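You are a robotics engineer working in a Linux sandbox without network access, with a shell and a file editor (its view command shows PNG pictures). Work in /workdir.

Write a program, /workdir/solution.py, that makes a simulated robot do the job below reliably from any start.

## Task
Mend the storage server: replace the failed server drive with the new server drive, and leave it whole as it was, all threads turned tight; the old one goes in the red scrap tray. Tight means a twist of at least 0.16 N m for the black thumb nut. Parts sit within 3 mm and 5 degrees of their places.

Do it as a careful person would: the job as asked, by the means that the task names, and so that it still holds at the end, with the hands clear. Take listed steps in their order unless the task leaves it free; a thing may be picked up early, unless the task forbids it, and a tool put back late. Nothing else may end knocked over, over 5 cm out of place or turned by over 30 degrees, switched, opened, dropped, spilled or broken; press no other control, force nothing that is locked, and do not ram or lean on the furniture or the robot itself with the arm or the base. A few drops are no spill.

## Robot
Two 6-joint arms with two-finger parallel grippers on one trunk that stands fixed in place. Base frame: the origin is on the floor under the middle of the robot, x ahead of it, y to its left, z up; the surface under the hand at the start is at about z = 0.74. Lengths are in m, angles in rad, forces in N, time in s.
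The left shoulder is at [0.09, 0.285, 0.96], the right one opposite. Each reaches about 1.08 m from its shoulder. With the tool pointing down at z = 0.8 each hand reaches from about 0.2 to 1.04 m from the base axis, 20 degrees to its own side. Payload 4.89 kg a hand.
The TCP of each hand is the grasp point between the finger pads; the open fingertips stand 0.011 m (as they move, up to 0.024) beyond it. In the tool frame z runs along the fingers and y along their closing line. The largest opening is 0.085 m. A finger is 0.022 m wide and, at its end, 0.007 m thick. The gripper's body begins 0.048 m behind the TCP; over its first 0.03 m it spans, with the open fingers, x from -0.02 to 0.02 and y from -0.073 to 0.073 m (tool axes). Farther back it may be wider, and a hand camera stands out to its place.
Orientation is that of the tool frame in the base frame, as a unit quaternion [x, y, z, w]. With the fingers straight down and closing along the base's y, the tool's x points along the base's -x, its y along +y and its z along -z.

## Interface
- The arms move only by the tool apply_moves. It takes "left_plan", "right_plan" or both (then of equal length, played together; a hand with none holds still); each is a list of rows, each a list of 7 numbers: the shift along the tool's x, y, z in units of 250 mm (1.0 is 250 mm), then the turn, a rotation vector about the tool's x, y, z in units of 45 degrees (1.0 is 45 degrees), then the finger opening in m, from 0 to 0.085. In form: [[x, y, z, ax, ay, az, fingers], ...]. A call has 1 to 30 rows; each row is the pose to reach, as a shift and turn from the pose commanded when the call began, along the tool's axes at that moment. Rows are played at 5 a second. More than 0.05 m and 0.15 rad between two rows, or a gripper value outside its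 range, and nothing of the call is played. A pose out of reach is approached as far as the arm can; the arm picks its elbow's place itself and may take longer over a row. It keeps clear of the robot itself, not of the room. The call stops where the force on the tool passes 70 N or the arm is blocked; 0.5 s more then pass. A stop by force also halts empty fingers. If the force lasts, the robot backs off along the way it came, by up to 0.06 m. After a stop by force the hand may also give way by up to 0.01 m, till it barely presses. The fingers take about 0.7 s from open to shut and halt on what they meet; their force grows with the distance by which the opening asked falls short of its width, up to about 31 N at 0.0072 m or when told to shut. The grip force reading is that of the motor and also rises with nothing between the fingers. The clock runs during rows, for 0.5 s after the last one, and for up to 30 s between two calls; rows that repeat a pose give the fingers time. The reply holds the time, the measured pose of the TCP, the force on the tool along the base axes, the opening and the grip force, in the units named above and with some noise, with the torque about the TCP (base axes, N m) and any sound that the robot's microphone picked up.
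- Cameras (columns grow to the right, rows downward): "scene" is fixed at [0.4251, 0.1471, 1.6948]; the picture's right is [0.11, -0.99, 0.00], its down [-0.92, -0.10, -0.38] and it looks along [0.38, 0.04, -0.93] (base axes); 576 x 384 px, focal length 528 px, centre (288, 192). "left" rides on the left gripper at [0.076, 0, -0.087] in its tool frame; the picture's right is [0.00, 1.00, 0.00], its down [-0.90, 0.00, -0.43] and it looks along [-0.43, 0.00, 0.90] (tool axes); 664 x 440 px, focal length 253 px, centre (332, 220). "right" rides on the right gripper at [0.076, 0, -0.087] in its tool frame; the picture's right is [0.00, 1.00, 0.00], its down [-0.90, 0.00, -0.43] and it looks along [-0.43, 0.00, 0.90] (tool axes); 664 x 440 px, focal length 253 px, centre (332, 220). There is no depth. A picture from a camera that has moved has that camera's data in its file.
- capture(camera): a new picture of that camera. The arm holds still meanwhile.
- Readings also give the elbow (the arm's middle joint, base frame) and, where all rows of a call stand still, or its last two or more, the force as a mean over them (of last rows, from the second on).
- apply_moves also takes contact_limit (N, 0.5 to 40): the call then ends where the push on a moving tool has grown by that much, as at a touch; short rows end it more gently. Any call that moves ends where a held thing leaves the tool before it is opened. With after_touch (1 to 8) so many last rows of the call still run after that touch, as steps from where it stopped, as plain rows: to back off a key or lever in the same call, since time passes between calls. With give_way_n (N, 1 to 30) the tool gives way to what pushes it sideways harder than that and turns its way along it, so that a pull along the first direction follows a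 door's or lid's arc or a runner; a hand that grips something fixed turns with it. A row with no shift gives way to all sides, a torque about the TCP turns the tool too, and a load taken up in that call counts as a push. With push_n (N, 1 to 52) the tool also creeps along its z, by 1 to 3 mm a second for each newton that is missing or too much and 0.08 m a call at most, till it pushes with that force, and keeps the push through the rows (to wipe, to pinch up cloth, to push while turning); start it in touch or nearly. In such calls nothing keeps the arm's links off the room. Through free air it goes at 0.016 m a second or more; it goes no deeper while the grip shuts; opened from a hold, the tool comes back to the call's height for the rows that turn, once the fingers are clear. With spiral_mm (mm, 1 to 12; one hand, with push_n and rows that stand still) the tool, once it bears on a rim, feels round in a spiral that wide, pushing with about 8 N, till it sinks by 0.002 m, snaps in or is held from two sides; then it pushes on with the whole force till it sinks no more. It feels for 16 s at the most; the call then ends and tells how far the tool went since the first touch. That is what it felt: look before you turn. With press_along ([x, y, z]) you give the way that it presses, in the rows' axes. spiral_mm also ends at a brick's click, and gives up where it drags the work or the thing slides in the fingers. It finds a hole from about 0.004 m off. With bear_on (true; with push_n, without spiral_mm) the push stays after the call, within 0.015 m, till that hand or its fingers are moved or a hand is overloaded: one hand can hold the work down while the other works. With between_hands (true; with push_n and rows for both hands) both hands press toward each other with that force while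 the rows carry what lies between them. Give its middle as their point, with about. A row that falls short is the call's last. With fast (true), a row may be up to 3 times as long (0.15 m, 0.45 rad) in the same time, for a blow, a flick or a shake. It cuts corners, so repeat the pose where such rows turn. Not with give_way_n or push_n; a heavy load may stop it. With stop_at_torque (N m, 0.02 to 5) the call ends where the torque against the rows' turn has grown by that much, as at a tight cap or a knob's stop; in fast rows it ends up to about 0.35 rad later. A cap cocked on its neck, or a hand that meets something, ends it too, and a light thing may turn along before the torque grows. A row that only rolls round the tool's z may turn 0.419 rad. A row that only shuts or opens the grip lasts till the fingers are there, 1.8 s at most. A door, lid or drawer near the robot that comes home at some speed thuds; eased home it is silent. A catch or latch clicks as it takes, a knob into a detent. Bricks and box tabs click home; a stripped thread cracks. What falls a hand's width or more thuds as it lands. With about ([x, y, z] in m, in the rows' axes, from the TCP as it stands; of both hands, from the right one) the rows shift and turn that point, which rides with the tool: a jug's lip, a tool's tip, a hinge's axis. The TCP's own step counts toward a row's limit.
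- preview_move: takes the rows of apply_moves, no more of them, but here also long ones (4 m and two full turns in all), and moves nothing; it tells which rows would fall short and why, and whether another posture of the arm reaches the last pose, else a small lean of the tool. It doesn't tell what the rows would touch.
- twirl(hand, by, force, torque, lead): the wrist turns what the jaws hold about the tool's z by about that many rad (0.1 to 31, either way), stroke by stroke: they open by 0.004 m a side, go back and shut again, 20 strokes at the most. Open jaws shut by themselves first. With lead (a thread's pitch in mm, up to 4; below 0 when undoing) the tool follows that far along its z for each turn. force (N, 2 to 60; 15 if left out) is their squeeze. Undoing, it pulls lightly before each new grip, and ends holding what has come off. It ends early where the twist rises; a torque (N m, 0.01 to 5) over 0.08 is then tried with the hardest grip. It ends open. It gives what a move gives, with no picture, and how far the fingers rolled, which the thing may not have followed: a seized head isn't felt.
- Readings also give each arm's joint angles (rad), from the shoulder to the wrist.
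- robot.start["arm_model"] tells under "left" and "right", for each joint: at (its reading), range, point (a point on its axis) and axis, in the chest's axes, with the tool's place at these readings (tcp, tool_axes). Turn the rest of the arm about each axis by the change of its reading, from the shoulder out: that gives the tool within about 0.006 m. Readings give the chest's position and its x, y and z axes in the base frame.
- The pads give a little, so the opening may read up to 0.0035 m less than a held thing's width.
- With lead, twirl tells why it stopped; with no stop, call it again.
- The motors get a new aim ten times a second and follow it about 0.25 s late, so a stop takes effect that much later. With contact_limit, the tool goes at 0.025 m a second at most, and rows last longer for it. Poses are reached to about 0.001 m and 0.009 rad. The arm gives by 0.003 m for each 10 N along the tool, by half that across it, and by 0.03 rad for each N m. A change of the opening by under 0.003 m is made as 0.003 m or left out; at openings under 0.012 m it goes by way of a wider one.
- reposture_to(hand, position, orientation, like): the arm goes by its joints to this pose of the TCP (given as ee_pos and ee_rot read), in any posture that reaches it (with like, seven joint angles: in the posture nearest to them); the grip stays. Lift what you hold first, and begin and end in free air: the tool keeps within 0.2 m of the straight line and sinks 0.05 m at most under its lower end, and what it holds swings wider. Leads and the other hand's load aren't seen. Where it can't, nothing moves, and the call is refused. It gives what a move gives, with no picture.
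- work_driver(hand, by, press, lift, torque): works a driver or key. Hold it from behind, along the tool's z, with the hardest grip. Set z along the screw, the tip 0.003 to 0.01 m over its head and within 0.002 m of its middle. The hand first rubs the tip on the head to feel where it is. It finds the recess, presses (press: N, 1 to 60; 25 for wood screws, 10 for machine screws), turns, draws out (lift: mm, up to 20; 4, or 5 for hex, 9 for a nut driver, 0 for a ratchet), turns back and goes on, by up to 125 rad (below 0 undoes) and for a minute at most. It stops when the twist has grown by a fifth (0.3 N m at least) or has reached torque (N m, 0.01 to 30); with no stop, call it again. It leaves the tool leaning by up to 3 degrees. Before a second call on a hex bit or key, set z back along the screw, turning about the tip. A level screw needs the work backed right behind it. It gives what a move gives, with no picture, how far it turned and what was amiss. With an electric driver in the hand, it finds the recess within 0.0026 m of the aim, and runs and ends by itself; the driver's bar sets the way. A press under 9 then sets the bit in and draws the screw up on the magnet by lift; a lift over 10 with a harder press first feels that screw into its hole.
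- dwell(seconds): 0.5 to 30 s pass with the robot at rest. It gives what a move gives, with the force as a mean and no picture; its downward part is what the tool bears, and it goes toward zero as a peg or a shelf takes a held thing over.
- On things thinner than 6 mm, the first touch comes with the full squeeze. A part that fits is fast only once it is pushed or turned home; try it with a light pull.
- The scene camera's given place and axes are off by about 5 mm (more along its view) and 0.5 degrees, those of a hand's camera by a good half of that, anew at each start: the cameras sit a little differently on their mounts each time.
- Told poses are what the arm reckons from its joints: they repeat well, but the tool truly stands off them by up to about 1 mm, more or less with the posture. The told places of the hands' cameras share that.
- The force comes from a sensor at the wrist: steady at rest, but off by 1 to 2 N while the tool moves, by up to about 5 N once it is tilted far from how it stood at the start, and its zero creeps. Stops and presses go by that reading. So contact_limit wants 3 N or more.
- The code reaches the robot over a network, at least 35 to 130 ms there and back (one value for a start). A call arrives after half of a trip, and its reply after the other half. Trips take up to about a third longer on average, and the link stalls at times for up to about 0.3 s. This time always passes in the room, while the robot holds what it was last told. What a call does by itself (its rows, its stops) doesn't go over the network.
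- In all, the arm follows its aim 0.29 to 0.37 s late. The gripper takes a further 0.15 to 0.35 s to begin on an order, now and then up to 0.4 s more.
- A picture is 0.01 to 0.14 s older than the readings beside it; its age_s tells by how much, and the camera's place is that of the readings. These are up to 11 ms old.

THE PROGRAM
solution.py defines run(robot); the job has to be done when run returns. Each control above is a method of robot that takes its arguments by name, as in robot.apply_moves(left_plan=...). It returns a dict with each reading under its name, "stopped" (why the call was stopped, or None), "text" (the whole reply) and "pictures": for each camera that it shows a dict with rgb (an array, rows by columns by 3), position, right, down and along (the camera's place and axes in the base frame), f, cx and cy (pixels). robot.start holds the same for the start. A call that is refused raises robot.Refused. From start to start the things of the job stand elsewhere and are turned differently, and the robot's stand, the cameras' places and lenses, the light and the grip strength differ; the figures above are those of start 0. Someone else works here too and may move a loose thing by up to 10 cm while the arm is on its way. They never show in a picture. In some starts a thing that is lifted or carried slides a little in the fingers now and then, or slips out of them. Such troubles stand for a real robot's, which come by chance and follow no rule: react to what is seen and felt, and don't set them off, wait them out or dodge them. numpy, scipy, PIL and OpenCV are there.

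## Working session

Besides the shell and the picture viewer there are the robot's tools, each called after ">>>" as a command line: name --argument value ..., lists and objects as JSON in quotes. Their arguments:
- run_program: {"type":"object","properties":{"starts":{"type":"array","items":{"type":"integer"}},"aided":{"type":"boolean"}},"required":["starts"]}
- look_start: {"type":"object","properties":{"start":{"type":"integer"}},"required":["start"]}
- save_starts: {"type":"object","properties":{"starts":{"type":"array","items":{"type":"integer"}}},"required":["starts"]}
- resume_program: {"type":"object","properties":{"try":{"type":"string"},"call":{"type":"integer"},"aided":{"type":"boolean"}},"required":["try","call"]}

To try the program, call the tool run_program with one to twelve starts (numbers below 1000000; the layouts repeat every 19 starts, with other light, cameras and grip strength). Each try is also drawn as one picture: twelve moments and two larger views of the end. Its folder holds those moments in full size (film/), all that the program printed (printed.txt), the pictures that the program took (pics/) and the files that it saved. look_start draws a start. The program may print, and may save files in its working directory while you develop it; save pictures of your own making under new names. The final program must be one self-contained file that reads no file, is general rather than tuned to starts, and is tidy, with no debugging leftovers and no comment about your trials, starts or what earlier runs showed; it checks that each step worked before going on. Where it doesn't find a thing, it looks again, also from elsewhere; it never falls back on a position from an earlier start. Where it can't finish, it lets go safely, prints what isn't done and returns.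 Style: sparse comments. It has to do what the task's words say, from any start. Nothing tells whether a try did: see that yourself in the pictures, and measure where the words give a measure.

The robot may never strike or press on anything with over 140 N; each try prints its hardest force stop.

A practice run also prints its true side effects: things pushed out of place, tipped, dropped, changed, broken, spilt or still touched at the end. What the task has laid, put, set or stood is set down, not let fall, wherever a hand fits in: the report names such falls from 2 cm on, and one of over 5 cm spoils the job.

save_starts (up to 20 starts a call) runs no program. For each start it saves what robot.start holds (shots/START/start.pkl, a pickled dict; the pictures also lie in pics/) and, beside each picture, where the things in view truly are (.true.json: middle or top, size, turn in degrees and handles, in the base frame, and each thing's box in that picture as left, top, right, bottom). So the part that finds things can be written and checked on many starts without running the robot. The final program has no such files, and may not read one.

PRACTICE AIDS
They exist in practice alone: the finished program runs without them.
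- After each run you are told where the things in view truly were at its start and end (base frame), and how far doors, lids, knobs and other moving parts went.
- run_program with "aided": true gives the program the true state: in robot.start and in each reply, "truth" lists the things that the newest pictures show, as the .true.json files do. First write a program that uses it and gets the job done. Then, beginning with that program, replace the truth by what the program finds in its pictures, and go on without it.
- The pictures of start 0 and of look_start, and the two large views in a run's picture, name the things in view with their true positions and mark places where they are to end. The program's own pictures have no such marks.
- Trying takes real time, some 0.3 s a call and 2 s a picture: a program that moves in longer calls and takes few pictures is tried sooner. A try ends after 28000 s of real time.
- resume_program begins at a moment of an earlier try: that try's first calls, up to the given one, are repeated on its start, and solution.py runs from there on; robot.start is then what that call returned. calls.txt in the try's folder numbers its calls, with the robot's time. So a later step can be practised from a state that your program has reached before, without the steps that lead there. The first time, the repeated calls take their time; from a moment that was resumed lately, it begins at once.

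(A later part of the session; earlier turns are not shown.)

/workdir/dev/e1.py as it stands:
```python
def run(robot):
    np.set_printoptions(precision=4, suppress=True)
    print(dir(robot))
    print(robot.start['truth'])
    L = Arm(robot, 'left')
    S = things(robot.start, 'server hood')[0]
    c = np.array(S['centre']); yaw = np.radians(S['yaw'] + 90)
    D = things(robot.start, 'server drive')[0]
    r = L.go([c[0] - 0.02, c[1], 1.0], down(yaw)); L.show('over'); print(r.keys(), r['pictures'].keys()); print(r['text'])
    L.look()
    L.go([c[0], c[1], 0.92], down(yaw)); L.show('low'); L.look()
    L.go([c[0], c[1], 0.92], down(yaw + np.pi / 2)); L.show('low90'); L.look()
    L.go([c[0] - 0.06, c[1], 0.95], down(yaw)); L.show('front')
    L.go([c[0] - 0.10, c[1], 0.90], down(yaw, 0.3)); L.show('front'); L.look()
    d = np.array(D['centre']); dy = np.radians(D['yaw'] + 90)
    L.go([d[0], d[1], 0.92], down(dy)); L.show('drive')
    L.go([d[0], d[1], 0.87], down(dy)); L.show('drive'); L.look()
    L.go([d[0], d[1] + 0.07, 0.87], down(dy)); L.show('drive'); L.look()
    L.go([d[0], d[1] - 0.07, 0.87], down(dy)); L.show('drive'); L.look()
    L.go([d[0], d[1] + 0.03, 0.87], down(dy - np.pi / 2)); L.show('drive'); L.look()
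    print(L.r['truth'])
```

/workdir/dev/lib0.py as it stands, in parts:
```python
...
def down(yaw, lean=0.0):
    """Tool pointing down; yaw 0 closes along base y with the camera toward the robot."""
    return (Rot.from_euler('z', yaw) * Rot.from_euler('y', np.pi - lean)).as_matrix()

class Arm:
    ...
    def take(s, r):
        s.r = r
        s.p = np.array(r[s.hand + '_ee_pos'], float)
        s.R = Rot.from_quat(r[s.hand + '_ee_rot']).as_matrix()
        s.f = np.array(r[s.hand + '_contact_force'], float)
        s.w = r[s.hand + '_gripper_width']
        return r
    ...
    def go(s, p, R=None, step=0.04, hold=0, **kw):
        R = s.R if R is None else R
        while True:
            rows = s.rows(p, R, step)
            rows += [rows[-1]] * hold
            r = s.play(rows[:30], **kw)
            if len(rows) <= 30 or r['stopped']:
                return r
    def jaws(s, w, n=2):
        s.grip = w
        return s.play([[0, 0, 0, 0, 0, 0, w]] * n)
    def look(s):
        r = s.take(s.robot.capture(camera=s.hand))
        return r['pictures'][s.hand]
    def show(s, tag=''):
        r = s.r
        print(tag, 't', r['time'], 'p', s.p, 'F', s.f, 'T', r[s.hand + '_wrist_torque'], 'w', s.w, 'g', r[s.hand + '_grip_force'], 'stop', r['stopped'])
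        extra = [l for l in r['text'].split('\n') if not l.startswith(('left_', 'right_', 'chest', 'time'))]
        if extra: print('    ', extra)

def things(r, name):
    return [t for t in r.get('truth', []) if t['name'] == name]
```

>>> run_program --starts '[0]' --aided true

```text
start 0: the program crashed; ended at 3 s after 2 calls; force stops 0; side effects: none; picture: runs/003_start0/film.png
truly, at the start (base frame, m): storage server middle [0.828, 0.116, 0.804], turned -95.0 degrees; server hood middle [0.828, 0.116, 0.844], turned -95.0 degrees; server drive middle [0.632, 0.178, 0.794], turned -101.0 degrees; black thumb nut middle [0.834, 0.186, 0.867], turned -95.0 degrees; black thumb nut middle [0.822, 0.047, 0.867], turned -95.0 degrees; red scrap tray top [0.79, -0.073, 0.744], turned -90.0 degrees; tall thumb nut middle [0.708, 0.383, 0.763], turned 90.0 degrees; tall thumb nut middle [0.753, 0.383, 0.763], turned 90.0 degrees; blue heat sink middle [0.662, 0.413, 0.752], turned -82.0 degrees; gold heat sink middle [0.654, 0.487, 0.756], turned -94.0 degrees; socket frame middle [0.594, 0.407, 0.751], turned -90.0 degrees; processor middle [0.592, 0.489, 0.755], turned 0.0 degrees; cooler fan middle [0.72, 0.479, 0.751], turned -95.0 degrees; cooler tray middle [0.71, 0.443, 0.748], turned -90.0 degrees; tall thumb nut middle [0.798, 0.383, 0.763], turned 90.0 degrees; tall thumb nut middle [0.843, 0.383, 0.763], turned 90.0 degrees
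truly, at the end (base frame, m): storage server middle [0.828, 0.116, 0.804], turned -95.0 degrees; server hood middle [0.828, 0.116, 0.844], turned -95.0 degrees; server drive middle [0.632, 0.178, 0.794], turned -101.0 degrees; black thumb nut middle [0.834, 0.186, 0.867], turned -95.0 degrees; black thumb nut middle [0.822, 0.047, 0.867], turned -95.0 degrees; red scrap tray top [0.79, -0.073, 0.744], turned -90.0 degrees; server leaflet middle [1.027, 0.15, 0.873], turned -89.0 degrees; drive holder middle [0.632, 0.178, 0.757], turned -101.0 degrees; red scrap tray middle [0.79, -0.073, 0.754], turned -90.0 degrees; tall thumb nut middle [0.798, 0.383, 0.763], turned 90.0 degrees; tall thumb nut middle [0.843, 0.383, 0.763], turned 90.0 degrees; tall thumb nut middle [0.753, 0.383, 0.763], turned 90.0 degrees; tall thumb nut middle [0.708, 0.383, 0.763], turned 90.0 degrees; charger box middle [0.608, -0.364, 0.757], turned -2.0 degrees; blue heat sink middle [0.662, 0.413, 0.752], turned -82.0 degrees; cooler tray middle [0.71, 0.443, 0.748], turned -90.0 degrees
0.05, 0.05, 0.015], 'yaw': -95.0, 'tilt': 0, 'foot_top_z': [0.744, 0.759]}, {'name': 'cooler tray', 'centre': [0.71, 0.443, 0.748], 'size': [0.176, 0.324, 0.016], 'yaw': -90.0, 'tilt': 0, 'foot_top_z': [0.74, 0.756]}, {'name': 'tall thumb nut', 'centre': [0.798, 0.383, 0.763], 'size': [0.017, 0.017, 0.038], 'yaw': 90.0, 'tilt': 0, 'foot_top_z': [0.744, 0.782]}, {'name': 'tall thumb nut', 'centre': [0.843, 0.383, 0.763], 'size': [0.017, 0.017, 0.038], 'yaw': 90.0, 'tilt': 0, 'foot_top_z': [0.744, 0.782]}]
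over t 3.4 p [0.8081 0.1174 0.9998] F [-0.4 -0.1 -0.3] T [0.02, -0.05, -0.01] w 0.0853 g 0.1 stop None
     ["left joints allow a turn about the tool's z of: [3.142, -2.793]"]
dict_keys(['stopped', 'text', 'time', 'left_ee_pos', 'left_ee_rot', 'left_contact_force', 'left_wrist_torque', 'left_gripper_width', 'left_grip_force', 'left_joint angles', 'left_elbow', 'right_ee_pos', 'right_ee_rot', 'right_contact_force', 'right_wrist_torque', 'right_gripper_width', 'right_grip_force', 'right_joint angles', 'right_elbow', "left joints allow a turn about the tool's z of", 'chest position', 'chest axes', 'truth', 'pictures']) dict_keys([])
time: 3.4
left_ee_pos: [0.8081, 0.1174, 0.9998]
left_ee_rot: [0.042, 0.999, 0.002, 0.0]
left_contact_force: [-0.4, -0.1, -0.3]
left_wrist_torque: [0.02, -0.05, -0.01]
left_gripper_width: 0.0853
left_grip_force: 0.1
left_joint angles: [0.218, 0.798, 0.0, 0.812, 1.609, 1.574, 0.134]
left_elbow: [0.355, 0.347, 1.2568]
right_ee_pos: [0.5415, -0.1467, 1.0743]
right_ee_rot: [0.0, 1.0, 0.0, 0.0]
right_contact_force: [-0.2, -0.4, -0.7]
right_wrist_torque: [0.05, -0.02, 0.01]
right_gripper_width: 0.0853
right_grip_force: 0.1
right_joint angles: [0.272, 0.119, 0.0, 1.62, 1.74, 1.571, 0.272]
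right_elbow: [0.1069, -0.3999, 1.382]
left joints allow a turn about the tool's z of: [3.142, -2.793]
chest position: [-0.0001, -0.0001, 0.9601]
chest axes: [[1.0, 0.0, 0.0], [0.0, 1.0, 0.0], [0.0, 0.0, 1.0]]
Traceback (most recent call last):
  File "solution.py", line 58, in run
    L.look()
    ~~~~~~^^
  File "solution.py", line 39, in look
    r = s.take(s.robot.capture(camera=s.hand))
  File "solution.py", line 14, in take
    s.p = np.array(r[s.hand + '_ee_pos'], float)
                   ~^^^^^^^^^^^^^^^^^^^^
KeyError: 'left_ee_pos'
```

```bash
cd /workdir; python3 - <<'EOF'
s=open('dev/lib0.py').read()
s=s.replace("r = s.take(s.robot.capture(camera=s.hand))","r = s.robot.capture(camera=s.hand); s.cap = r")
open('dev/lib0.py','w').write(s)
s=open('dev/e1.py').read()
s=s.replace("    print(dir(robot))\n    print(robot.start['truth'])\n","").replace("; print(r.keys(), r['pictures'].keys()); print(r['text'])","").replace("print(L.r['truth'])","print(L.cap.keys(), L.cap['text'])")
open('dev/e1.py','w').write(s)
EOF
cat dev/lib0.py dev/e1.py > solution.py
```

```text
(no output)
```

>>> run_program --starts '[0]' --aided true

```text
start 0: the program ran to its end; ended at 20 s after 18 calls; force stops 0; side effects: none; picture: runs/004_start0/film.png
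truly, at the start (base frame, m): storage server middle [0.828, 0.116, 0.804], turned -95.0 degrees; server hood middle [0.828, 0.116, 0.844], turned -95.0 degrees; server drive middle [0.632, 0.178, 0.794], turned -101.0 degrees; black thumb nut middle [0.834, 0.186, 0.867], turned -95.0 degrees; black thumb nut middle [0.822, 0.047, 0.867], turned -95.0 degrees; red scrap tray top [0.79, -0.073, 0.744], turned -90.0 degrees; tall thumb nut middle [0.708, 0.383, 0.763], turned 90.0 degrees; tall thumb nut middle [0.753, 0.383, 0.763], turned 90.0 degrees; blue heat sink middle [0.662, 0.413, 0.752], turned -82.0 degrees; gold heat sink middle [0.654, 0.487, 0.756], turned -94.0 degrees; socket frame middle [0.594, 0.407, 0.751], turned -90.0 degrees; processor middle [0.592, 0.489, 0.755], turned 0.0 degrees; cooler fan middle [0.72, 0.479, 0.751], turned -95.0 degrees; cooler tray middle [0.71, 0.443, 0.748], turned -90.0 degrees; tall thumb nut middle [0.798, 0.383, 0.763], turned 90.0 degrees; tall thumb nut middle [0.843, 0.383, 0.763], turned 90.0 degrees
truly, at the end (base frame, m): storage server middle [0.828, 0.116, 0.804], turned -95.0 degrees; server hood middle [0.828, 0.116, 0.844], turned -95.0 degrees; server drive middle [0.632, 0.178, 0.794], turned -101.0 degrees; black thumb nut middle [0.834, 0.186, 0.867], turned -95.0 degrees; black thumb nut middle [0.822, 0.047, 0.867], turned -95.0 degrees; red scrap tray top [0.79, -0.073, 0.744], turned -90.0 degrees; drive holder middle [0.632, 0.178, 0.757], turned -101.0 degrees; tall thumb nut middle [0.708, 0.383, 0.763], turned 90.0 degrees; socket frame middle [0.594, 0.407, 0.751], turned -90.0 degrees; tall thumb nut middle [0.753, 0.383, 0.763], turned 90.0 degrees; blue heat sink middle [0.662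, 0.413, 0.752], turned -82.0 degrees; tall thumb nut middle [0.798, 0.383, 0.763], turned 90.0 degrees; cooler tray middle [0.71, 0.443, 0.748], turned -90.0 degrees; tall thumb nut middle [0.843, 0.383, 0.763], turned 90.0 degrees; cooler fan middle [0.72, 0.479, 0.751], turned -95.0 degrees; copper heat sink middle [0.816, 0.475, 0.76], turned -87.0 degrees
over t 2.5 p [0.8075 0.1155 0.9996] F [-0.4 -0.1  0. ] T [0.0, -0.03, -0.01] w 0.0853 g 0.1 stop None
     ["left joints allow a turn about the tool's z of: [3.142, -2.793]"]
low t 3.9 p [0.8292 0.1162 0.9207] F [-0.4 -0.1  0.1] T [0.01, -0.05, 0.0] w 0.0853 g 0.0 stop None
     ["left joints allow a turn about the tool's z of: [3.142, -2.793]"]
low90 t 7.1 p [0.8273 0.1163 0.9193] F [-0.9  0.  -0.3] T [0.01, -0.12, 0.0] w 0.0853 g 0.1 stop None
     ["left joints allow a turn about the tool's z of: [4.712, -1.222]"]
front t 10.3 p [0.7682 0.1163 0.9506] F [ 0.2 -0.2 -0.8] T [0.02, 0.05, 0.0] w 0.0853 g 0.1 stop None
     ["left joints allow a turn about the tool's z of: [3.142, -2.793]"]
front t 11.6 p [0.7278 0.116  0.9001] F [ 0.   0.1 -0.4] T [0.02, 0.01, 0.02] w 0.0853 g 0.0 stop None
     ["left joints allow a turn about the tool's z of: [3.142, -2.793]"]
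drive t 13.0 p [0.6321 0.1787 0.9198] F [ 0.6 -0.3 -0.6] T [0.05, 0.1, 0.0] w 0.0853 g 0.0 stop None
     ["left joints allow a turn about the tool's z of: [2.967, -2.967]"]
drive t 14.1 p [0.6315 0.1786 0.8702] F [-0.3 -0.4  0. ] T [0.05, -0.03, 0.0] w 0.0853 g 0.1 stop None
     ["left joints allow a turn about the tool's z of: [2.967, -2.967]"]
drive t 15.3 p [0.6322 0.248  0.8702] F [ 0.2 -0.1 -0.6] T [0.02, 0.02, 0.0] w 0.0853 g 0.0 stop None
     ["left joints allow a turn about the tool's z of: [2.793, -3.142]"]
drive t 16.9 p [0.6311 0.1072 0.8692] F [-0.2  0.6 -0.1] T [-0.09, -0.01, 0.0] w 0.0853 g 0.0 stop None
     ["left joints allow a turn about the tool's z of: [3.142, -2.967]"]
drive t 20.1 p [0.6329 0.2088 0.8695] F [0.3 0.  0. ] T [0.03, 0.06, 0.0] w 0.0853 g 0.1 stop None
     ["left joints allow a turn about the tool's z of: [1.396, -4.538]"]
dict_keys(['stopped', 'text', 'taken', 'truth', 'pictures']) taken
```

```bash
cd /workdir; ls runs/004_start0 runs/004_start0/pics; cat runs/004_start0/calls.txt | cut -c1-200 | head -8; cat > dev/mont.py <<'EOF'
import sys
from PIL import Image
def mont(files, out, cols=2, scale=1.0, crop=None):
    ims=[Image.open(f).convert('RGB') if isinstance(f,str) else Image.fromarray(f) for f in files]
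    if crop: ims=[i.crop(crop) for i in ims]
    ims=[i.resize((int(i.width*scale),int(i.height*scale)),Image.LANCZOS) for i in ims]
    w=max(i.width for i in ims); h=max(i.height for i in ims)
    rows=(len(ims)+cols-1)//cols
    W=Image.new('RGB',(w*cols,h*rows))
    for j,im in enumerate(ims): W.paste(im,((j%cols)*w,(j//cols)*h))
    W.save(out)
if __name__=='__main__':
    a=sys.argv[1:]
    crop=None
    if a[3].count(',')==3: crop=tuple(map(int,a.pop(3).split(',')))
    mont(a[3:],a[0],int(a[1]),float(a[2]),crop)
EOF
python3 dev/mont.py tmp/a.png 2 1.2 $(ls runs/004_start0/pics/*left.png | tail -8 | head -4); python3 dev/mont.py tmp/b.png 2 1.2 $(ls runs/004_start0/pics/*left.png | tail -4)
```

```text
runs/004_start0:
calls.txt
film
film.png
pics
printed.txt
solution.py

runs/004_start0/pics:
000_left.json
000_left.png
000_right.json
000_right.png
000_scene.json
000_scene.png
002_left.json
002_left.png
004_left.json
004_left.png
007_left.json
007_left.png
010_left.json
010_left.png
014_left.json
014_left.png
016_left.json
016_left.png
018_left.json
018_left.png
021_left.json
021_left.png
1 2.5 s apply_moves
2 2.6 s capture
3 3.9 s apply_moves
4 4.0 s capture
5 7.1 s apply_moves
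6 7.2 s capture
7 10.3 s apply_moves
8 11.6 s apply_moves
```

View /workdir/tmp/a.png

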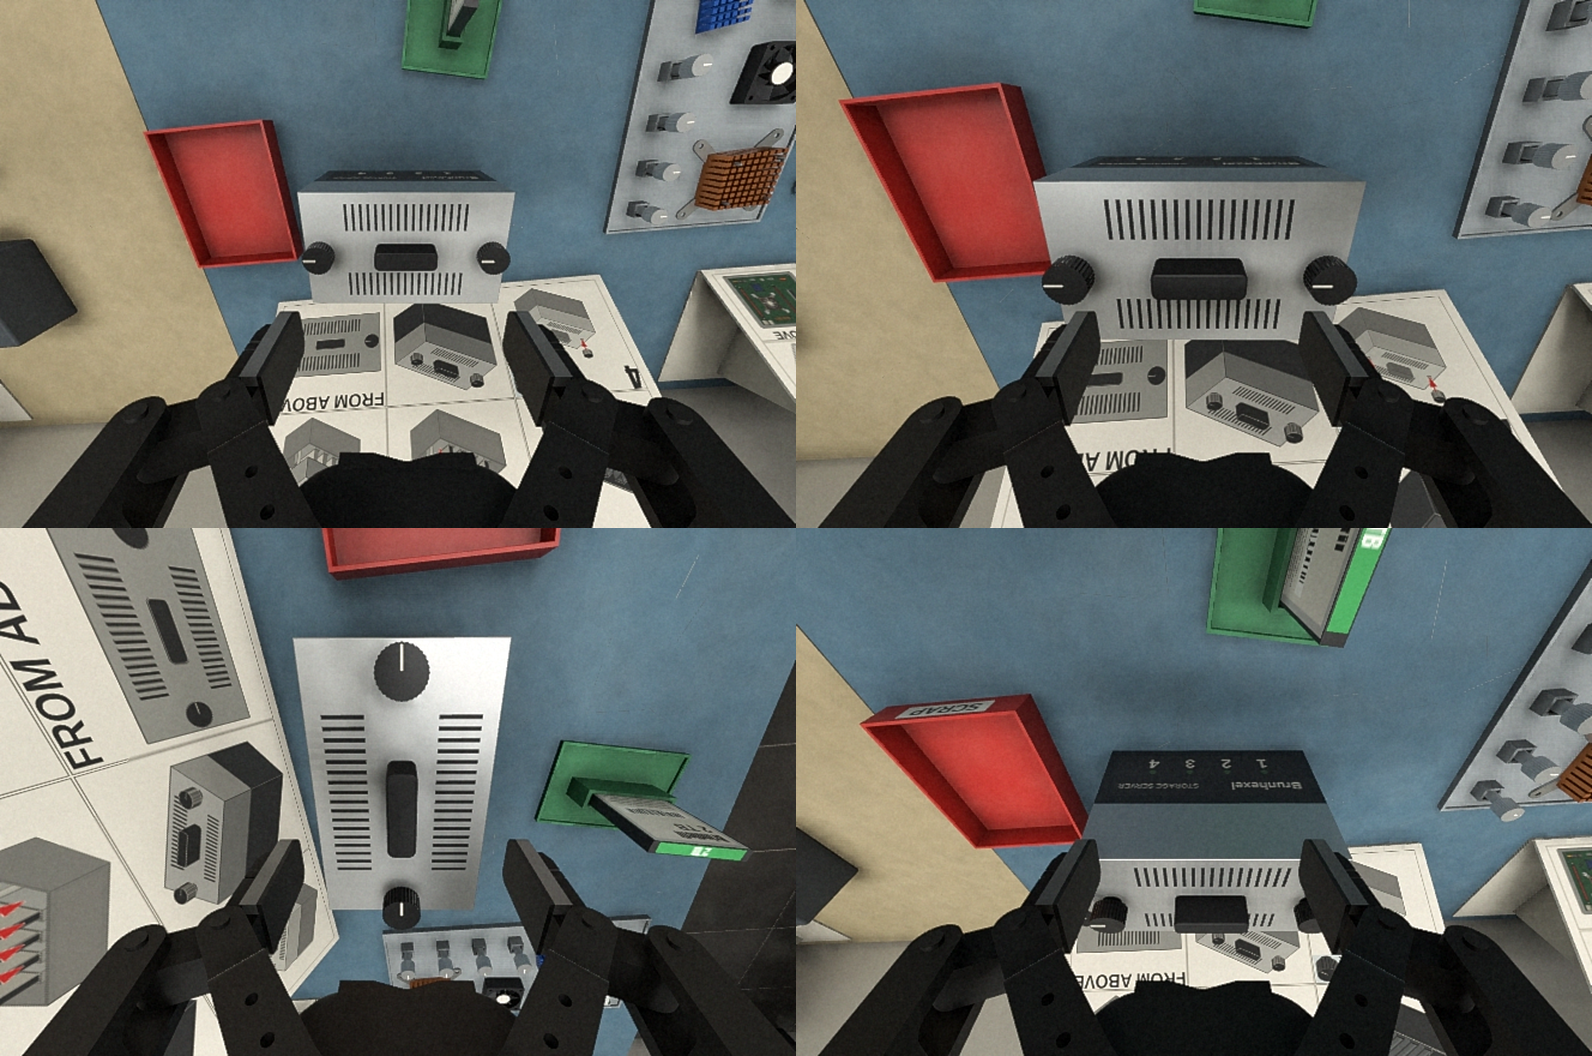

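View /workdir/tmp/b.png

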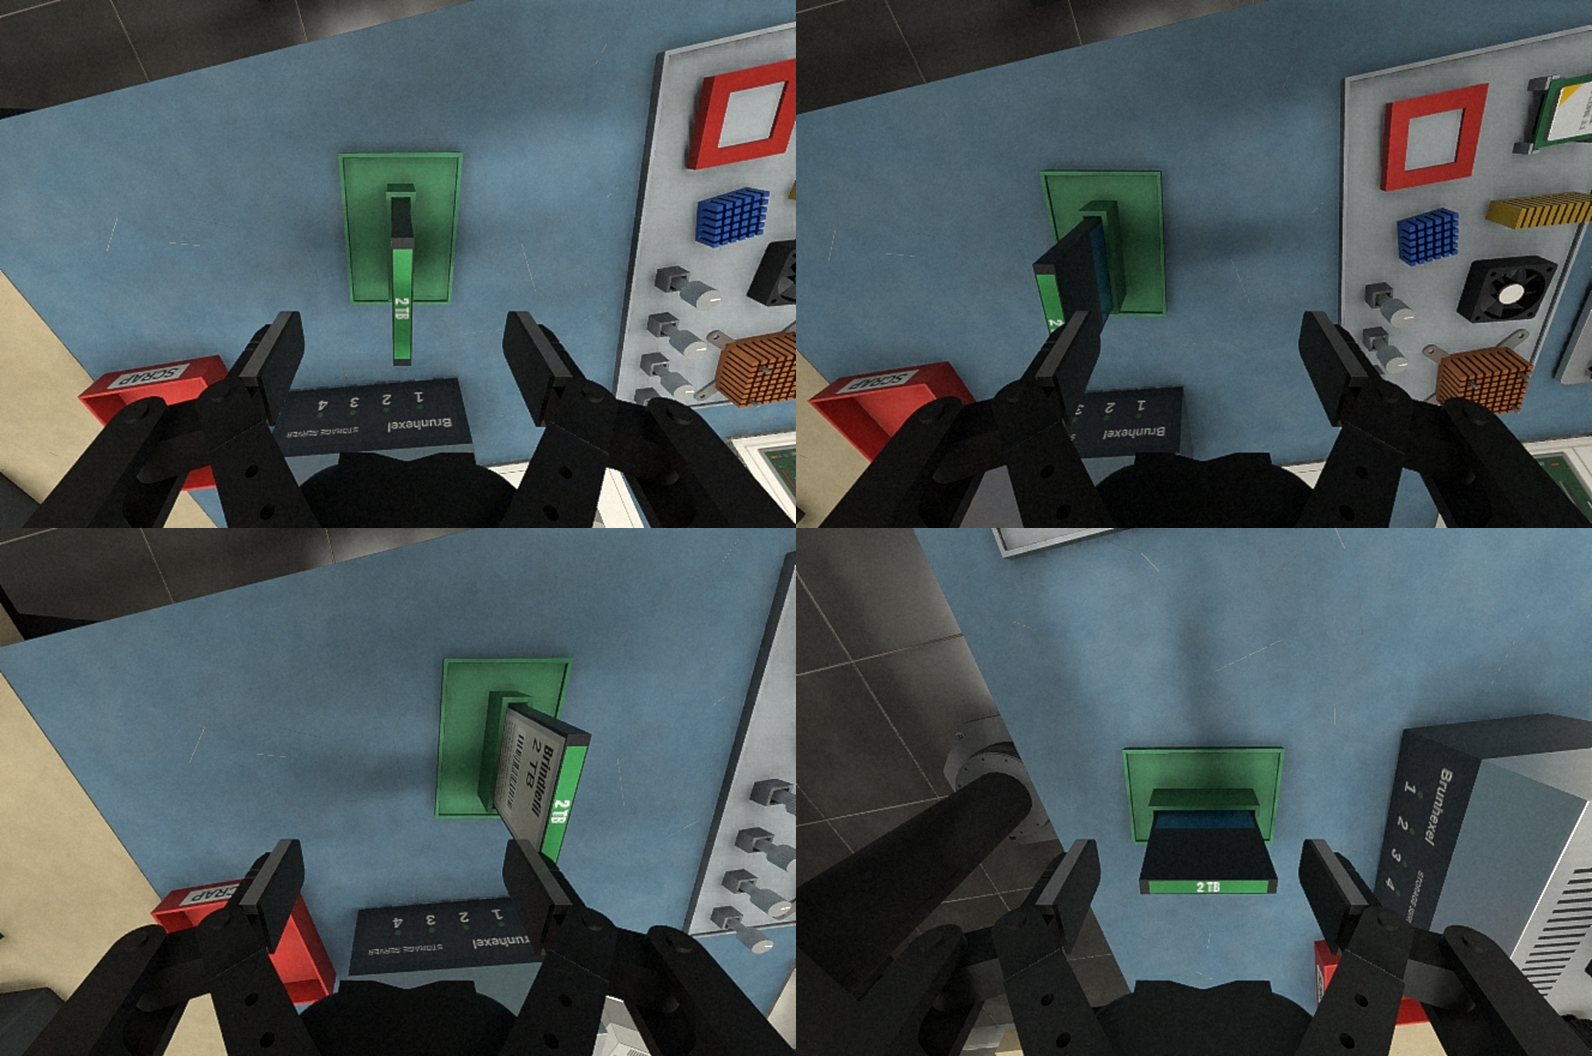

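```bash
cd /workdir; cat > dev/e2.py <<'EOF'
def run(robot):
    np.set_printoptions(precision=4, suppress=True)
    L = Arm(robot, 'left')
    S = things(robot.start, 'server hood')[0]
    c = np.array(S['centre']); yaw = np.radians(S['yaw'] + 90)
    N = sorted([np.array(t['centre']) for t in things(robot.start, 'black thumb nut')], key=lambda p: -p[1])
    n = N[0]
    L.grip = 0.04
    L.go([n[0], n[1], 0.93], down(yaw)); L.go([n[0], n[1], 0.91], down(yaw)); L.look()
    L.go([n[0], n[1], 0.884], down(yaw), contact_limit=8); L.show('at nut'); L.look()
    for k in range(8):
        L.take(robot.twirl(hand='left', by=-6.28, force=30, lead=-1.0)); L.show('twirl')
        L.look()
        print([t for t in L.cap['truth'] if 'black' in t['name']], L.r['left_ee_rot'])
        if L.r['left_grip_force'] > 5: break
    L.grip = 0.0
    L.go(L.p + [0, 0, 0.04]); L.show('up'); L.look()
EOF
cat dev/lib0.py dev/e2.py > solution.py
```

```text
(no output)
```

>>> run_program --starts '[0]' --aided true

```text
start 0: the program ran to its end; ended at 249 s after 21 calls; force stops 0; side effects: ss nut0 is still touched; picture: runs/005_start0/film.png
truly, at the start (base frame, m): storage server middle [0.828, 0.116, 0.804], turned -95.0 degrees; server hood middle [0.828, 0.116, 0.844], turned -95.0 degrees; server drive middle [0.632, 0.178, 0.794], turned -101.0 degrees; black thumb nut middle [0.834, 0.186, 0.867], turned -95.0 degrees; black thumb nut middle [0.822, 0.047, 0.867], turned -95.0 degrees; red scrap tray top [0.79, -0.073, 0.744], turned -90.0 degrees; tall thumb nut middle [0.708, 0.383, 0.763], turned 90.0 degrees; tall thumb nut middle [0.753, 0.383, 0.763], turned 90.0 degrees; blue heat sink middle [0.662, 0.413, 0.752], turned -82.0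 degrees; gold heat sink middle [0.654, 0.487, 0.756], turned -94.0 degrees; socket frame middle [0.594, 0.407, 0.751], turned -90.0 degrees; processor middle [0.592, 0.489, 0.755], turned 0.0 degrees; cooler fan middle [0.72, 0.479, 0.751], turned -95.0 degrees; cooler tray middle [0.71, 0.443, 0.748], turned -90.0 degrees; tall thumb nut middle [0.798, 0.383, 0.763], turned 90.0 degrees; tall thumb nut middle [0.843, 0.383, 0.763], turned 90.0 degrees
truly, at the end (base frame, m): storage server middle [0.828, 0.116, 0.804], turned -95.0 degrees; server hood middle [0.828, 0.116, 0.844], turned -95.0 degrees; server drive middle [0.632, 0.178, 0.794], turned -101.0 degrees; black thumb nut middle [0.834, 0.186, 0.917], turned 52.0 degrees; black thumb nut middle [0.822, 0.047, 0.867], turned -95.0 degrees; red scrap tray top [0.79, -0.073, 0.744], turned -90.0 degrees; server leaflet middle [1.027, 0.15, 0.873], turned -89.0 degrees; tall thumb nut middle [0.843, 0.383, 0.763], turned 90.0 degrees; tall thumb nut middle [0.798, 0.383, 0.763], turned 90.0 degrees; tall thumb nut middle [0.753, 0.383, 0.763], turned 90.0 degrees; drive holder middle [0.632, 0.178, 0.757], turned -101.0 degrees; tall thumb nut middle [0.708, 0.383, 0.763], turned 90.0 degrees; red scrap tray middle [0.79, -0.073, 0.754], turned -90.0 degrees; blue heat sink middle [0.662, 0.413, 0.752], turned -82.0 degrees; copper heat sink middle [0.816, 0.475, 0.76], turned -87.0 degrees; cooler tray middle [0.71, 0.443, 0.748], turned -90.0 degrees
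: 'black thumb nut', 'centre': [0.834, 0.186, 0.869], 'size': [0.024, 0.024, 0.018], 'yaw': -97.0, 'tilt': 0, 'foot_top_z': [0.86, 0.878]}, {'name': 'black thumb nut', 'centre': [0.822, 0.047, 0.867], 'size': [0.024, 0.024, 0.018], 'yaw': -95.0, 'tilt': 0, 'foot_top_z': [0.858, 0.876]}] [0.056, 0.998, -0.004, -0.004]
twirl t 161.5 p [0.8343 0.1864 0.8889] F [-0.2  0.  -0.7] T [0.02, -0.02, 0.01] w 0.036 g 0.0 stop None
     ['fingers rolled: -6.283', 'strokes: 4']
[{'name': 'black thumb nut', 'centre': [0.834, 0.186, 0.87], 'size': [0.024, 0.024, 0.018], 'yaw': -97.0, 'tilt': 0, 'foot_top_z': [0.861, 0.879]}, {'name': 'black thumb nut', 'centre': [0.822, 0.047, 0.867], 'size': [0.024, 0.024, 0.018], 'yaw': -95.0, 'tilt': 0, 'foot_top_z': [0.858, 0.876]}] [0.057, 0.998, -0.007, -0.005]
twirl t 199.8 p [0.8336 0.1865 0.8903] F [-0.3 -0.2 -0.3] T [0.03, -0.03, -0.01] w 0.036 g 0.1 stop None
     ['fingers rolled: -6.283', 'strokes: 4']
[{'name': 'black thumb nut', 'centre': [0.834, 0.186, 0.871], 'size': [0.024, 0.024, 0.018], 'yaw': -98.0, 'tilt': 0, 'foot_top_z': [0.862, 0.88]}, {'name': 'black thumb nut', 'centre': [0.822, 0.047, 0.867], 'size': [0.024, 0.024, 0.018], 'yaw': -95.0, 'tilt': 0, 'foot_top_z': [0.858, 0.876]}] [0.059, 0.998, -0.01, -0.007]
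twirl t 238.5 p [0.8338 0.1864 0.8912] F [-0.3 -0.6 -0.2] T [0.1, -0.03, -0.01] w 0.036 g 0.1 stop None
     ['fingers rolled: -6.283', 'strokes: 4']
[{'name': 'black thumb nut', 'centre': [0.834, 0.186, 0.872], 'size': [0.024, 0.024, 0.018], 'yaw': -98.0, 'tilt': 0, 'foot_top_z': [0.863, 0.881]}, {'name': 'black thumb nut', 'centre': [0.822, 0.047, 0.867], 'size': [0.024, 0.024, 0.018], 'yaw': -95.0, 'tilt': 0, 'foot_top_z': [0.858, 0.876]}] [0.056, 0.998, -0.016, -0.006]
twirl t 247.4 p [0.8344 0.1867 0.8966] F [ 0.2 -0.2 -0.8] T [0.02, 0.05, -0.03] w 0.0241 g 30.8 stop it has come off its thread and is still held
     ['fingers rolled: -2.618', 'strokes: 2', 'stopped: it has come off its thread and is still held']
[{'name': 'black thumb nut', 'centre': [0.834, 0.186, 0.877], 'size': [0.024, 0.024, 0.018], 'yaw': 52.0, 'tilt': 3, 'foot_top_z': [0.868, 0.887]}, {'name': 'black thumb nut', 'centre': [0.822, 0.047, 0.867], 'size': [0.024, 0.024, 0.018], 'yaw': -95.0, 'tilt': 0, 'foot_top_z': [0.858, 0.876]}] [0.95, -0.312, -0.002, 0.017]
up t 248.6 p [0.8346 0.1867 0.9365] F [-0.4  0.  -1.5] T [0.0, -0.04, 0.0] w 0.0241 g 30.7 stop None
     ["left joints allow a turn about the tool's z of: [5.585, -0.349]"]
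```

```bash
cd /workdir; head -16 runs/005_start0/printed.txt | cut -c1-260; ls runs/005_start0/pics/*left.png; python3 dev/mont.py tmp/a.png 2 2 182,170,482,400 $(ls runs/005_start0/pics/*left.png | sed -n '2,4p;$p')
```

```text
at nut t 6.9 p [0.8338 0.1864 0.8842] F [-0.5 -0.4 -0.1] T [0.06, -0.05, 0.02] w 0.0396 g 0.0 stop None
     ["left joints allow a turn about the tool's z of: [2.967, -2.967]"]
twirl t 45.1 p [0.834  0.1859 0.8855] F [ 0.5 -0.2  0.1] T [0.03, 0.07, 0.01] w 0.0356 g 0.0 stop None
     ['fingers rolled: -6.283', 'strokes: 4']
[{'name': 'black thumb nut', 'centre': [0.834, 0.186, 0.868], 'size': [0.024, 0.024, 0.018], 'yaw': -96.0, 'tilt': 0, 'foot_top_z': [0.859, 0.877]}, {'name': 'black thumb nut', 'centre': [0.822, 0.047, 0.867], 'size': [0.024, 0.024, 0.018], 'yaw': -95.0, 'tilt
twirl t 83.6 p [0.8341 0.186  0.8867] F [-0.2 -0.2 -0.6] T [0.03, -0.02, 0.01] w 0.036 g 0.1 stop None
     ['fingers rolled: -6.283', 'strokes: 4']
[{'name': 'black thumb nut', 'centre': [0.834, 0.186, 0.869], 'size': [0.024, 0.024, 0.018], 'yaw': -96.0, 'tilt': 0, 'foot_top_z': [0.86, 0.878]}, {'name': 'black thumb nut', 'centre': [0.822, 0.047, 0.867], 'size': [0.024, 0.024, 0.018], 'yaw': -95.0, 'tilt'
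twirl t 122.6 p [0.8342 0.1863 0.8877] F [-0.3  0.1  0.1] T [-0.03, -0.02, -0.01] w 0.036 g 0.1 stop None
     ['fingers rolled: -6.283', 'strokes: 4']
[{'name': 'black thumb nut', 'centre': [0.834, 0.186, 0.869], 'size': [0.024, 0.024, 0.018], 'yaw': -97.0, 'tilt': 0, 'foot_top_z': [0.86, 0.878]}, {'name': 'black thumb nut', 'centre': [0.822, 0.047, 0.867], 'size': [0.024, 0.024, 0.018], 'yaw': -95.0, 'tilt'
twirl t 161.5 p [0.8343 0.1864 0.8889] F [-0.2  0.  -0.7] T [0.02, -0.02, 0.01] w 0.036 g 0.0 stop None
     ['fingers rolled: -6.283', 'strokes: 4']
[{'name': 'black thumb nut', 'centre': [0.834, 0.186, 0.87], 'size': [0.024, 0.024, 0.018], 'yaw': -97.0, 'tilt': 0, 'foot_top_z': [0.861, 0.879]}, {'name': 'black thumb nut', 'centre': [0.822, 0.047, 0.867], 'size': [0.024, 0.024, 0.018], 'yaw': -95.0, 'tilt'
twirl t 199.8 p [0.8336 0.1865 0.8903] F [-0.3 -0.2 -0.3] T [0.03, -0.03, -0.01] w 0.036 g 0.1 stop None
     ['fingers rolled: -6.283', 'strokes: 4']
runs/005_start0/pics/000_left.png
runs/005_start0/pics/004_left.png
runs/005_start0/pics/006_left.png
runs/005_start0/pics/009_left.png
runs/005_start0/pics/012_left.png
runs/005_start0/pics/015_left.png
runs/005_start0/pics/018_left.png
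runs/005_start0/pics/021_left.png
runs/005_start0/pics/024_left.png
runs/005_start0/pics/026_left.png
runs/005_start0/pics/028_left.png
```

View /workdir/tmp/a.png

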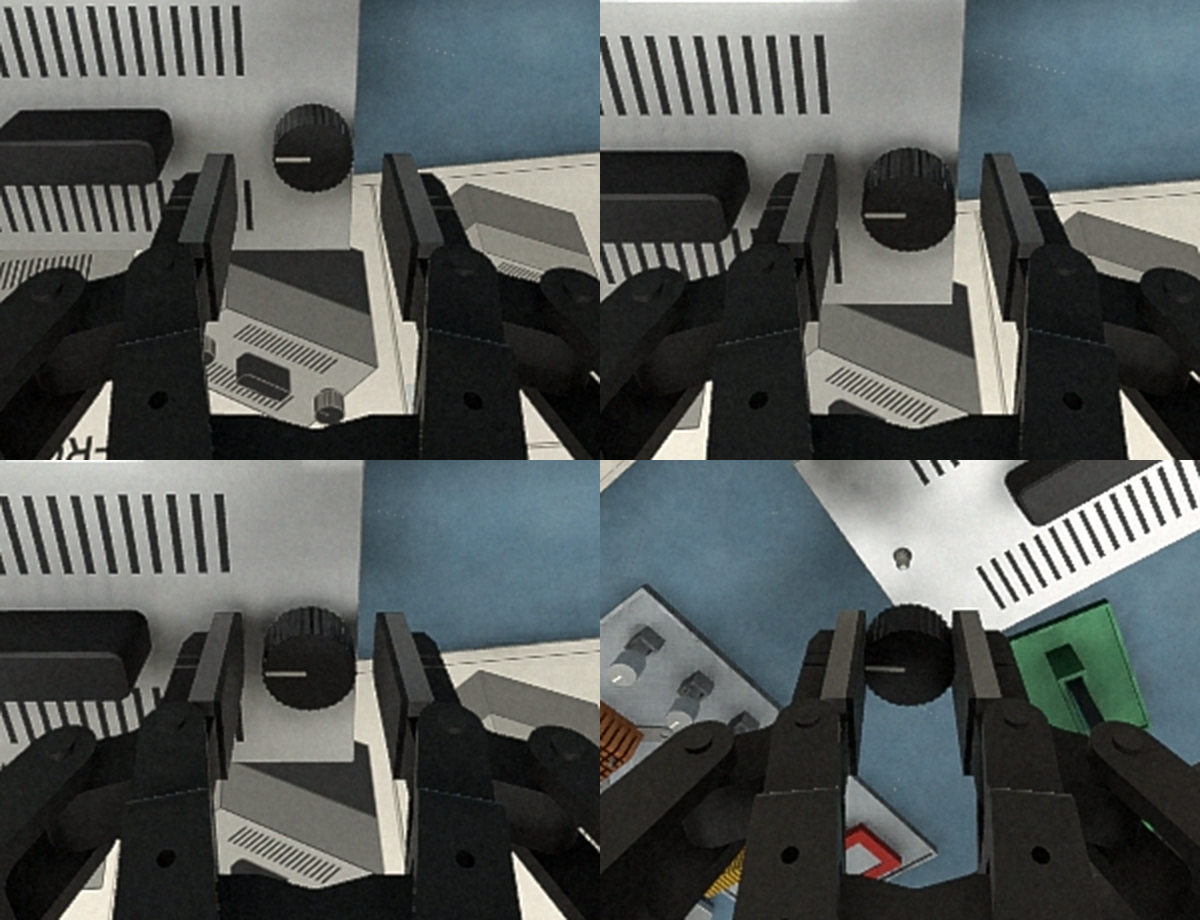

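```bash
cd /workdir; cat > dev/e3.py <<'EOF'
def run(robot):
    np.set_printoptions(precision=4, suppress=True)
    L = Arm(robot, 'left'); Rr = Arm(robot, 'right')
    Rr.go([0.45, -0.42, 1.1])
    S = things(robot.start, 'server hood')[0]
    c = np.array(S['centre']); yaw = np.radians(S['yaw'] + 90)
    N = sorted([np.array(t['centre']) for t in things(robot.start, 'black thumb nut')], key=lambda p: -p[1])
    for n, spot in zip(N, [(0.75, 0.28), (0.82, 0.28)]):
        L.grip = 0.04
        L.go([n[0], n[1], 0.93], down(yaw)); L.go([n[0], n[1], 0.91], down(yaw))
        L.go([n[0], n[1], 0.884], down(yaw), contact_limit=8); L.show('at nut')
        for k in range(3):
            L.take(robot.twirl(hand='left', by=-31, force=30, lead=-0.8)); L.show('twirl')
            if L.r['left_grip_force'] > 5: break
        L.grip = 0.0
        L.go(L.p + [0, 0, 0.04]); L.show('up')
        L.go([*spot, 0.93], down(0)); L.go([*spot, 0.785], down(0)); L.look()
        L.go([*spot, 0.76], down(0), contact_limit=4); L.show('set')
        L.jaws(0.04); L.look()
        L.go([*spot, 0.93], down(0))
    L.go([c[0], c[1], 0.93], down(yaw + np.pi / 2)); L.look()
    L.go([c[0], c[1], 0.885], down(yaw + np.pi / 2), contact_limit=8); L.show('handle')
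    L.jaws(0.0); L.show('held'); L.look()
    L.go([c[0], c[1], 0.96], step=0.01); L.show('lifted'); L.look()
    L.take(robot.dwell(seconds=1)); L.show('weight')
    L.go([0.62, -0.02, 0.96], down(np.pi / 2)); L.look()
    L.go([0.62, -0.02, 0.83]); L.go([0.62, -0.02, 0.80], contact_limit=6); L.show('hood down')
    L.jaws(0.04); L.go([0.62, -0.02, 0.96]); L.look()
    L.grip = 0.085
    L.go([c[0], c[1], 0.96], down(yaw)); L.look(); print([t for t in L.cap['truth'] if 'server' in t['name'] or 'black' in t['name']])
    L.go([c[0] + 0.03, c[1], 0.90], down(yaw)); L.look()
    L.go([c[0], c[1], 0.90], down(yaw + np.pi / 2)); L.look()
    L.go([c[0], c[1], 0.90], down(yaw - np.pi / 2)); L.look()
EOF
cat dev/lib0.py dev/e3.py > solution.py
```

```text
(no output)
```

>>> run_program --starts '[0]' --aided true

```text
start 0: the program ran to its end; ended at 458 s after 52 calls; force stops 0; side effects: none; picture: runs/006_start0/film.png
truly, at the start (base frame, m): storage server middle [0.828, 0.116, 0.804], turned -95.0 degrees; server hood middle [0.828, 0.116, 0.844], turned -95.0 degrees; server drive middle [0.632, 0.178, 0.794], turned -101.0 degrees; black thumb nut middle [0.834, 0.186, 0.867], turned -95.0 degrees; black thumb nut middle [0.822, 0.047, 0.867], turned -95.0 degrees; red scrap tray top [0.79, -0.073, 0.744], turned -90.0 degrees; tall thumb nut middle [0.708, 0.383, 0.763], turned 90.0 degrees; tall thumb nut middle [0.753, 0.383, 0.763], turned 90.0 degrees; blue heat sink middle [0.662, 0.413, 0.752], turned -82.0 degrees; gold heat sink middle [0.654, 0.487, 0.756], turned -94.0 degrees; socket frame middle [0.594, 0.407, 0.751], turned -90.0 degrees; processor middle [0.592, 0.489, 0.755], turned 0.0 degrees; cooler fan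 middle [0.72, 0.479, 0.751], turned -95.0 degrees; cooler tray middle [0.71, 0.443, 0.748], turned -90.0 degrees; tall thumb nut middle [0.798, 0.383, 0.763], turned 90.0 degrees; tall thumb nut middle [0.843, 0.383, 0.763], turned 90.0 degrees
truly, at the end (base frame, m): storage server middle [0.828, 0.116, 0.804], turned -95.0 degrees; server hood middle [0.62, -0.02, 0.774], turned -90.0 degrees; server drive middle [0.832, 0.161, 0.8], turned -95.0 degrees; server drive middle [0.829, 0.131, 0.8], turned -95.0 degrees; server drive middle [0.632, 0.178, 0.794], turned -101.0 degrees; server drive middle [0.824, 0.071, 0.8], turned -95.0 degrees; black thumb nut middle [0.75, 0.281, 0.749], turned -91.0 degrees; black thumb nut middle [0.819, 0.281, 0.749], turned -88.0 degrees; failed server drive middle [0.827, 0.101, 0.8], turned -95.0 degrees; red scrap tray top [0.79, -0.073, 0.744], turned -90.0 degrees; server leaflet middle [1.027, 0.15, 0.873], turned -89.0 degrees; red scrap tray middle [0.79, -0.073, 0.754], turned -90.0 degrees; drive holder middle [0.632, 0.178, 0.757], turned -101.0 degrees; tall thumb nut middle [0.843, 0.383, 0.763], turned 90.0 degrees; tall thumb nut middle [0.798, 0.383, 0.763], turned 90.0 degrees; tall thumb nut middle [0.753, 0.383, 0.763], turned 90.0 degrees
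truly, parts that move: brown carton left bottom flap turns from 90 (shut) to 0 (open) degrees: 0 at the start, 0 to 0 on the way, 0 at the end
09, 0.02] w 0.0396 g 0.1 stop None
     ["left joints allow a turn about the tool's z of: [4.712, -1.222]"]
held t 434.2 p [0.8281 0.1159 0.8855] F [0.1 0.7 0.4] T [-0.13, -0.01, 0.03] w 0.0158 g 30.7 stop None
     ["left joints allow a turn about the tool's z of: [4.712, -1.222]"]
lifted t 436.6 p [0.8286 0.1162 0.9594] F [-0.4  0.5 -2.1] T [-0.05, -0.04, -0.01] w 0.0158 g 30.9 stop None
     ["left joints allow a turn about the tool's z of: [4.712, -1.222]"]
weight t 438.3 p [0.8286 0.1162 0.9594] F [-0.3  0.6 -2. ] T [-0.06, -0.01, -0.02] w 0.0158 g 30.9 stop None
hood down t 443.7 p [ 0.6201 -0.0206  0.8152] F [-0.5  0.1 -1. ] T [0.11, -0.02, 0.06] w 0.0158 g 30.9 stop stopped in row 1 (left hand): the force on the tool changed by as much as was asked; the commanded pose now lies on the row's line, as far along as the tool got
     ["left joints allow a turn about the tool's z of: [5.061, -0.873]", "stopped in row 1 (left hand): the force on the tool changed by as much as was asked; the commanded pose now lies on the row's line, as far along as the tool got"]
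[{'name': 'storage server', 'centre': [0.828, 0.116, 0.804], 'size': [0.168, 0.1, 0.128], 'yaw': -95.0, 'tilt': 0, 'foot_top_z': [0.74, 0.868]}, {'name': 'server hood', 'centre': [0.62, -0.02, 0.774], 'size': [0.168, 0.1, 0.068], 'yaw': -90.0, 'tilt': 0, 'foot_top_z': [0.74, 0.808]}, {'name': 'server drive', 'centre': [0.832, 0.161, 0.8], 'size': [0.01, 0.07, 0.1], 'yaw': -95.0, 'tilt': 0, 'foot_top_z': [0.75, 0.85]}, {'name': 'server drive', 'centre': [0.829, 0.131, 0.8], 'size': [0.01, 0.07, 0.1], 'yaw': -95.0, 'tilt': 0, 'foot_top_z': [0.75, 0.85]}, {'name': 'server drive', 'centre': [0.632, 0.178, 0.794], 'size': [0.01, 0.07, 0.1], 'yaw': -101.0, 'tilt': 0, 'foot_top_z': [0.744, 0.844]}, {'name': 'server drive', 'centre': [0.824, 0.071, 0.8], 'size': [0.01, 0.07, 0.1], 'yaw': -95.0, 'tilt': 0, 'foot_top_z': [0.75, 0.85]}, {'name': 'black thumb nut', 'centre': [0.75, 0.281, 0.749], 'size': [0.024, 0.024, 0.018], 'yaw': -91.0, 'tilt': 0, 'foot_top_z': [0.74, 0.758]}, {'name': 'black thumb nut', 'centre': [0.819, 0.281, 0.749], 'size': [0.024, 0.024, 0.018], 'yaw': -88.0, 'tilt': 0, 'foot_top_z': [0.74, 0.758]}, {'name': 'failed server drive', 'centre': [0.827, 0.101, 0.8], 'size': [0.01, 0.07, 0.1], 'yaw': -95.0, 'tilt': 0, 'foot_top_z': [0.75, 0.85]}, {'name': 'server leaflet', 'centre': [1.027, 0.15, 0.873], 'size': [0.42, 0.193, 0.265], 'yaw': -89.0, 'tilt': 0, 'foot_top_z': [0.74, 1.005]}]
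```

```bash
cd /workdir; R=$(ls -d runs/* | tail -1); grep -v "joints allow" $R/printed.txt | cut -c1-260; ls $R/pics/*left.png | wc -l; python3 dev/mont.py tmp/a.png 2 1.2 $(ls $R/pics/*left.png | tail -4)
```

```text
at nut t 7.6 p [0.8337 0.1856 0.8837] F [-0.2 -0.3 -0.2] T [0.06, -0.01, 0.01] w 0.04 g 0.1 stop None
twirl t 74.8 p [0.8339 0.1862 0.885 ] F [ 0.6  0.1 -0.4] T [-0.02, 0.09, 0.0] w 0.0356 g 0.0 stop None
     ['fingers rolled: -15.184', 'strokes: 6']
twirl t 151.0 p [0.8339 0.1862 0.8875] F [-0.8  0.1 -0.1] T [-0.01, -0.1, 0.02] w 0.0356 g 0.0 stop None
     ['fingers rolled: -15.708', 'strokes: 6']
twirl t 196.4 p [0.8339 0.1858 0.8933] F [-0.2 -0.2 -1.1] T [0.04, -0.02, -0.02] w 0.0241 g 30.0 stop it has come off its thread and is still held
     ['fingers rolled: -9.425', 'strokes: 4', 'stopped: it has come off its thread and is still held']
up t 197.5 p [0.8335 0.1859 0.9325] F [-0.1 -0.5 -1.5] T [0.08, -0.01, -0.02] w 0.0241 g 31.0 stop None
set t 205.6 p [0.75   0.2804 0.7651] F [-0.5 -0.6  0.5] T [0.09, -0.02, 0.01] w 0.0241 g 29.7 stop stopped in row 1 (left hand): the force on the tool changed by as much as was asked; the commanded pose now lies on the row's line, as far along as the tool got
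at nut t 213.6 p [0.8222 0.0466 0.8845] F [-0.1 -0.3 -0.1] T [0.05, 0.01, 0.01] w 0.0396 g 0.0 stop None
twirl t 288.8 p [0.8223 0.0462 0.8865] F [-0.5  0.3 -0.2] T [-0.02, -0.06, 0.0] w 0.036 g 0.1 stop None
     ['fingers rolled: -15.027', 'strokes: 7']
twirl t 351.8 p [0.8225 0.0463 0.8873] F [-0.2  0.5 -0.4] T [-0.05, -0.02, 0.0] w 0.0356 g 0.1 stop None
     ['fingers rolled: -12.566', 'strokes: 5']
twirl t 413.1 p [0.8221 0.0469 0.8942] F [-0.1  0.2 -0.6] T [-0.02, 0.01, -0.01] w 0.0241 g 30.9 stop it has come off its thread and is still held
     ['fingers rolled: -12.566', 'strokes: 5', 'stopped: it has come off its thread and is still held']
up t 414.2 p [0.8216 0.0468 0.9337] F [ 0.2 -0.2 -0.5] T [0.04, 0.03, -0.02] w 0.0241 g 30.8 stop None
set t 422.6 p [0.8197 0.2807 0.7662] F [-0.4 -0.1  1.1] T [-0.02, -0.01, 0.02] w 0.0241 g 30.7 stop stopped in row 1 (left hand): the force on the tool changed by as much as was asked; the commanded pose now lies on the row's line, as far along as the tool got
handle t 432.5 p [0.8281 0.1159 0.8854] F [ 0.4  0.2 -0.2] T [-0.01, 0.09, 0.02] w 0.0396 g 0.1 stop None
held t 434.2 p [0.8281 0.1159 0.8855] F [0.1 0.7 0.4] T [-0.13, -0.01, 0.03] w 0.0158 g 30.7 stop None
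lifted t 436.6 p [0.8286 0.1162 0.9594] F [-0.4  0.5 -2.1] T [-0.05, -0.04, -0.01] w 0.0158 g 30.9 stop None
weight t 438.3 p [0.8286 0.1162 0.9594] F [-0.3  0.6 -2. ] T [-0.06, -0.01, -0.02] w 0.0158 g 30.9 stop None
hood down t 443.7 p [ 0.6201 -0.0206  0.8152] F [-0.5  0.1 -1. ] T [0.11, -0.02, 0.06] w 0.0158 g 30.9 stop stopped in row 1 (left hand): the force on the tool changed by as much as was asked; the commanded pose now lies on the row's line, as far along as the 
[{'name': 'storage server', 'centre': [0.828, 0.116, 0.804], 'size': [0.168, 0.1, 0.128], 'yaw': -95.0, 'tilt': 0, 'foot_top_z': [0.74, 0.868]}, {'name': 'server hood', 'centre': [0.62, -0.02, 0.774], 'size': [0.168, 0.1, 0.068], 'yaw': -90.0, 'tilt': 0, 'foot
14
```

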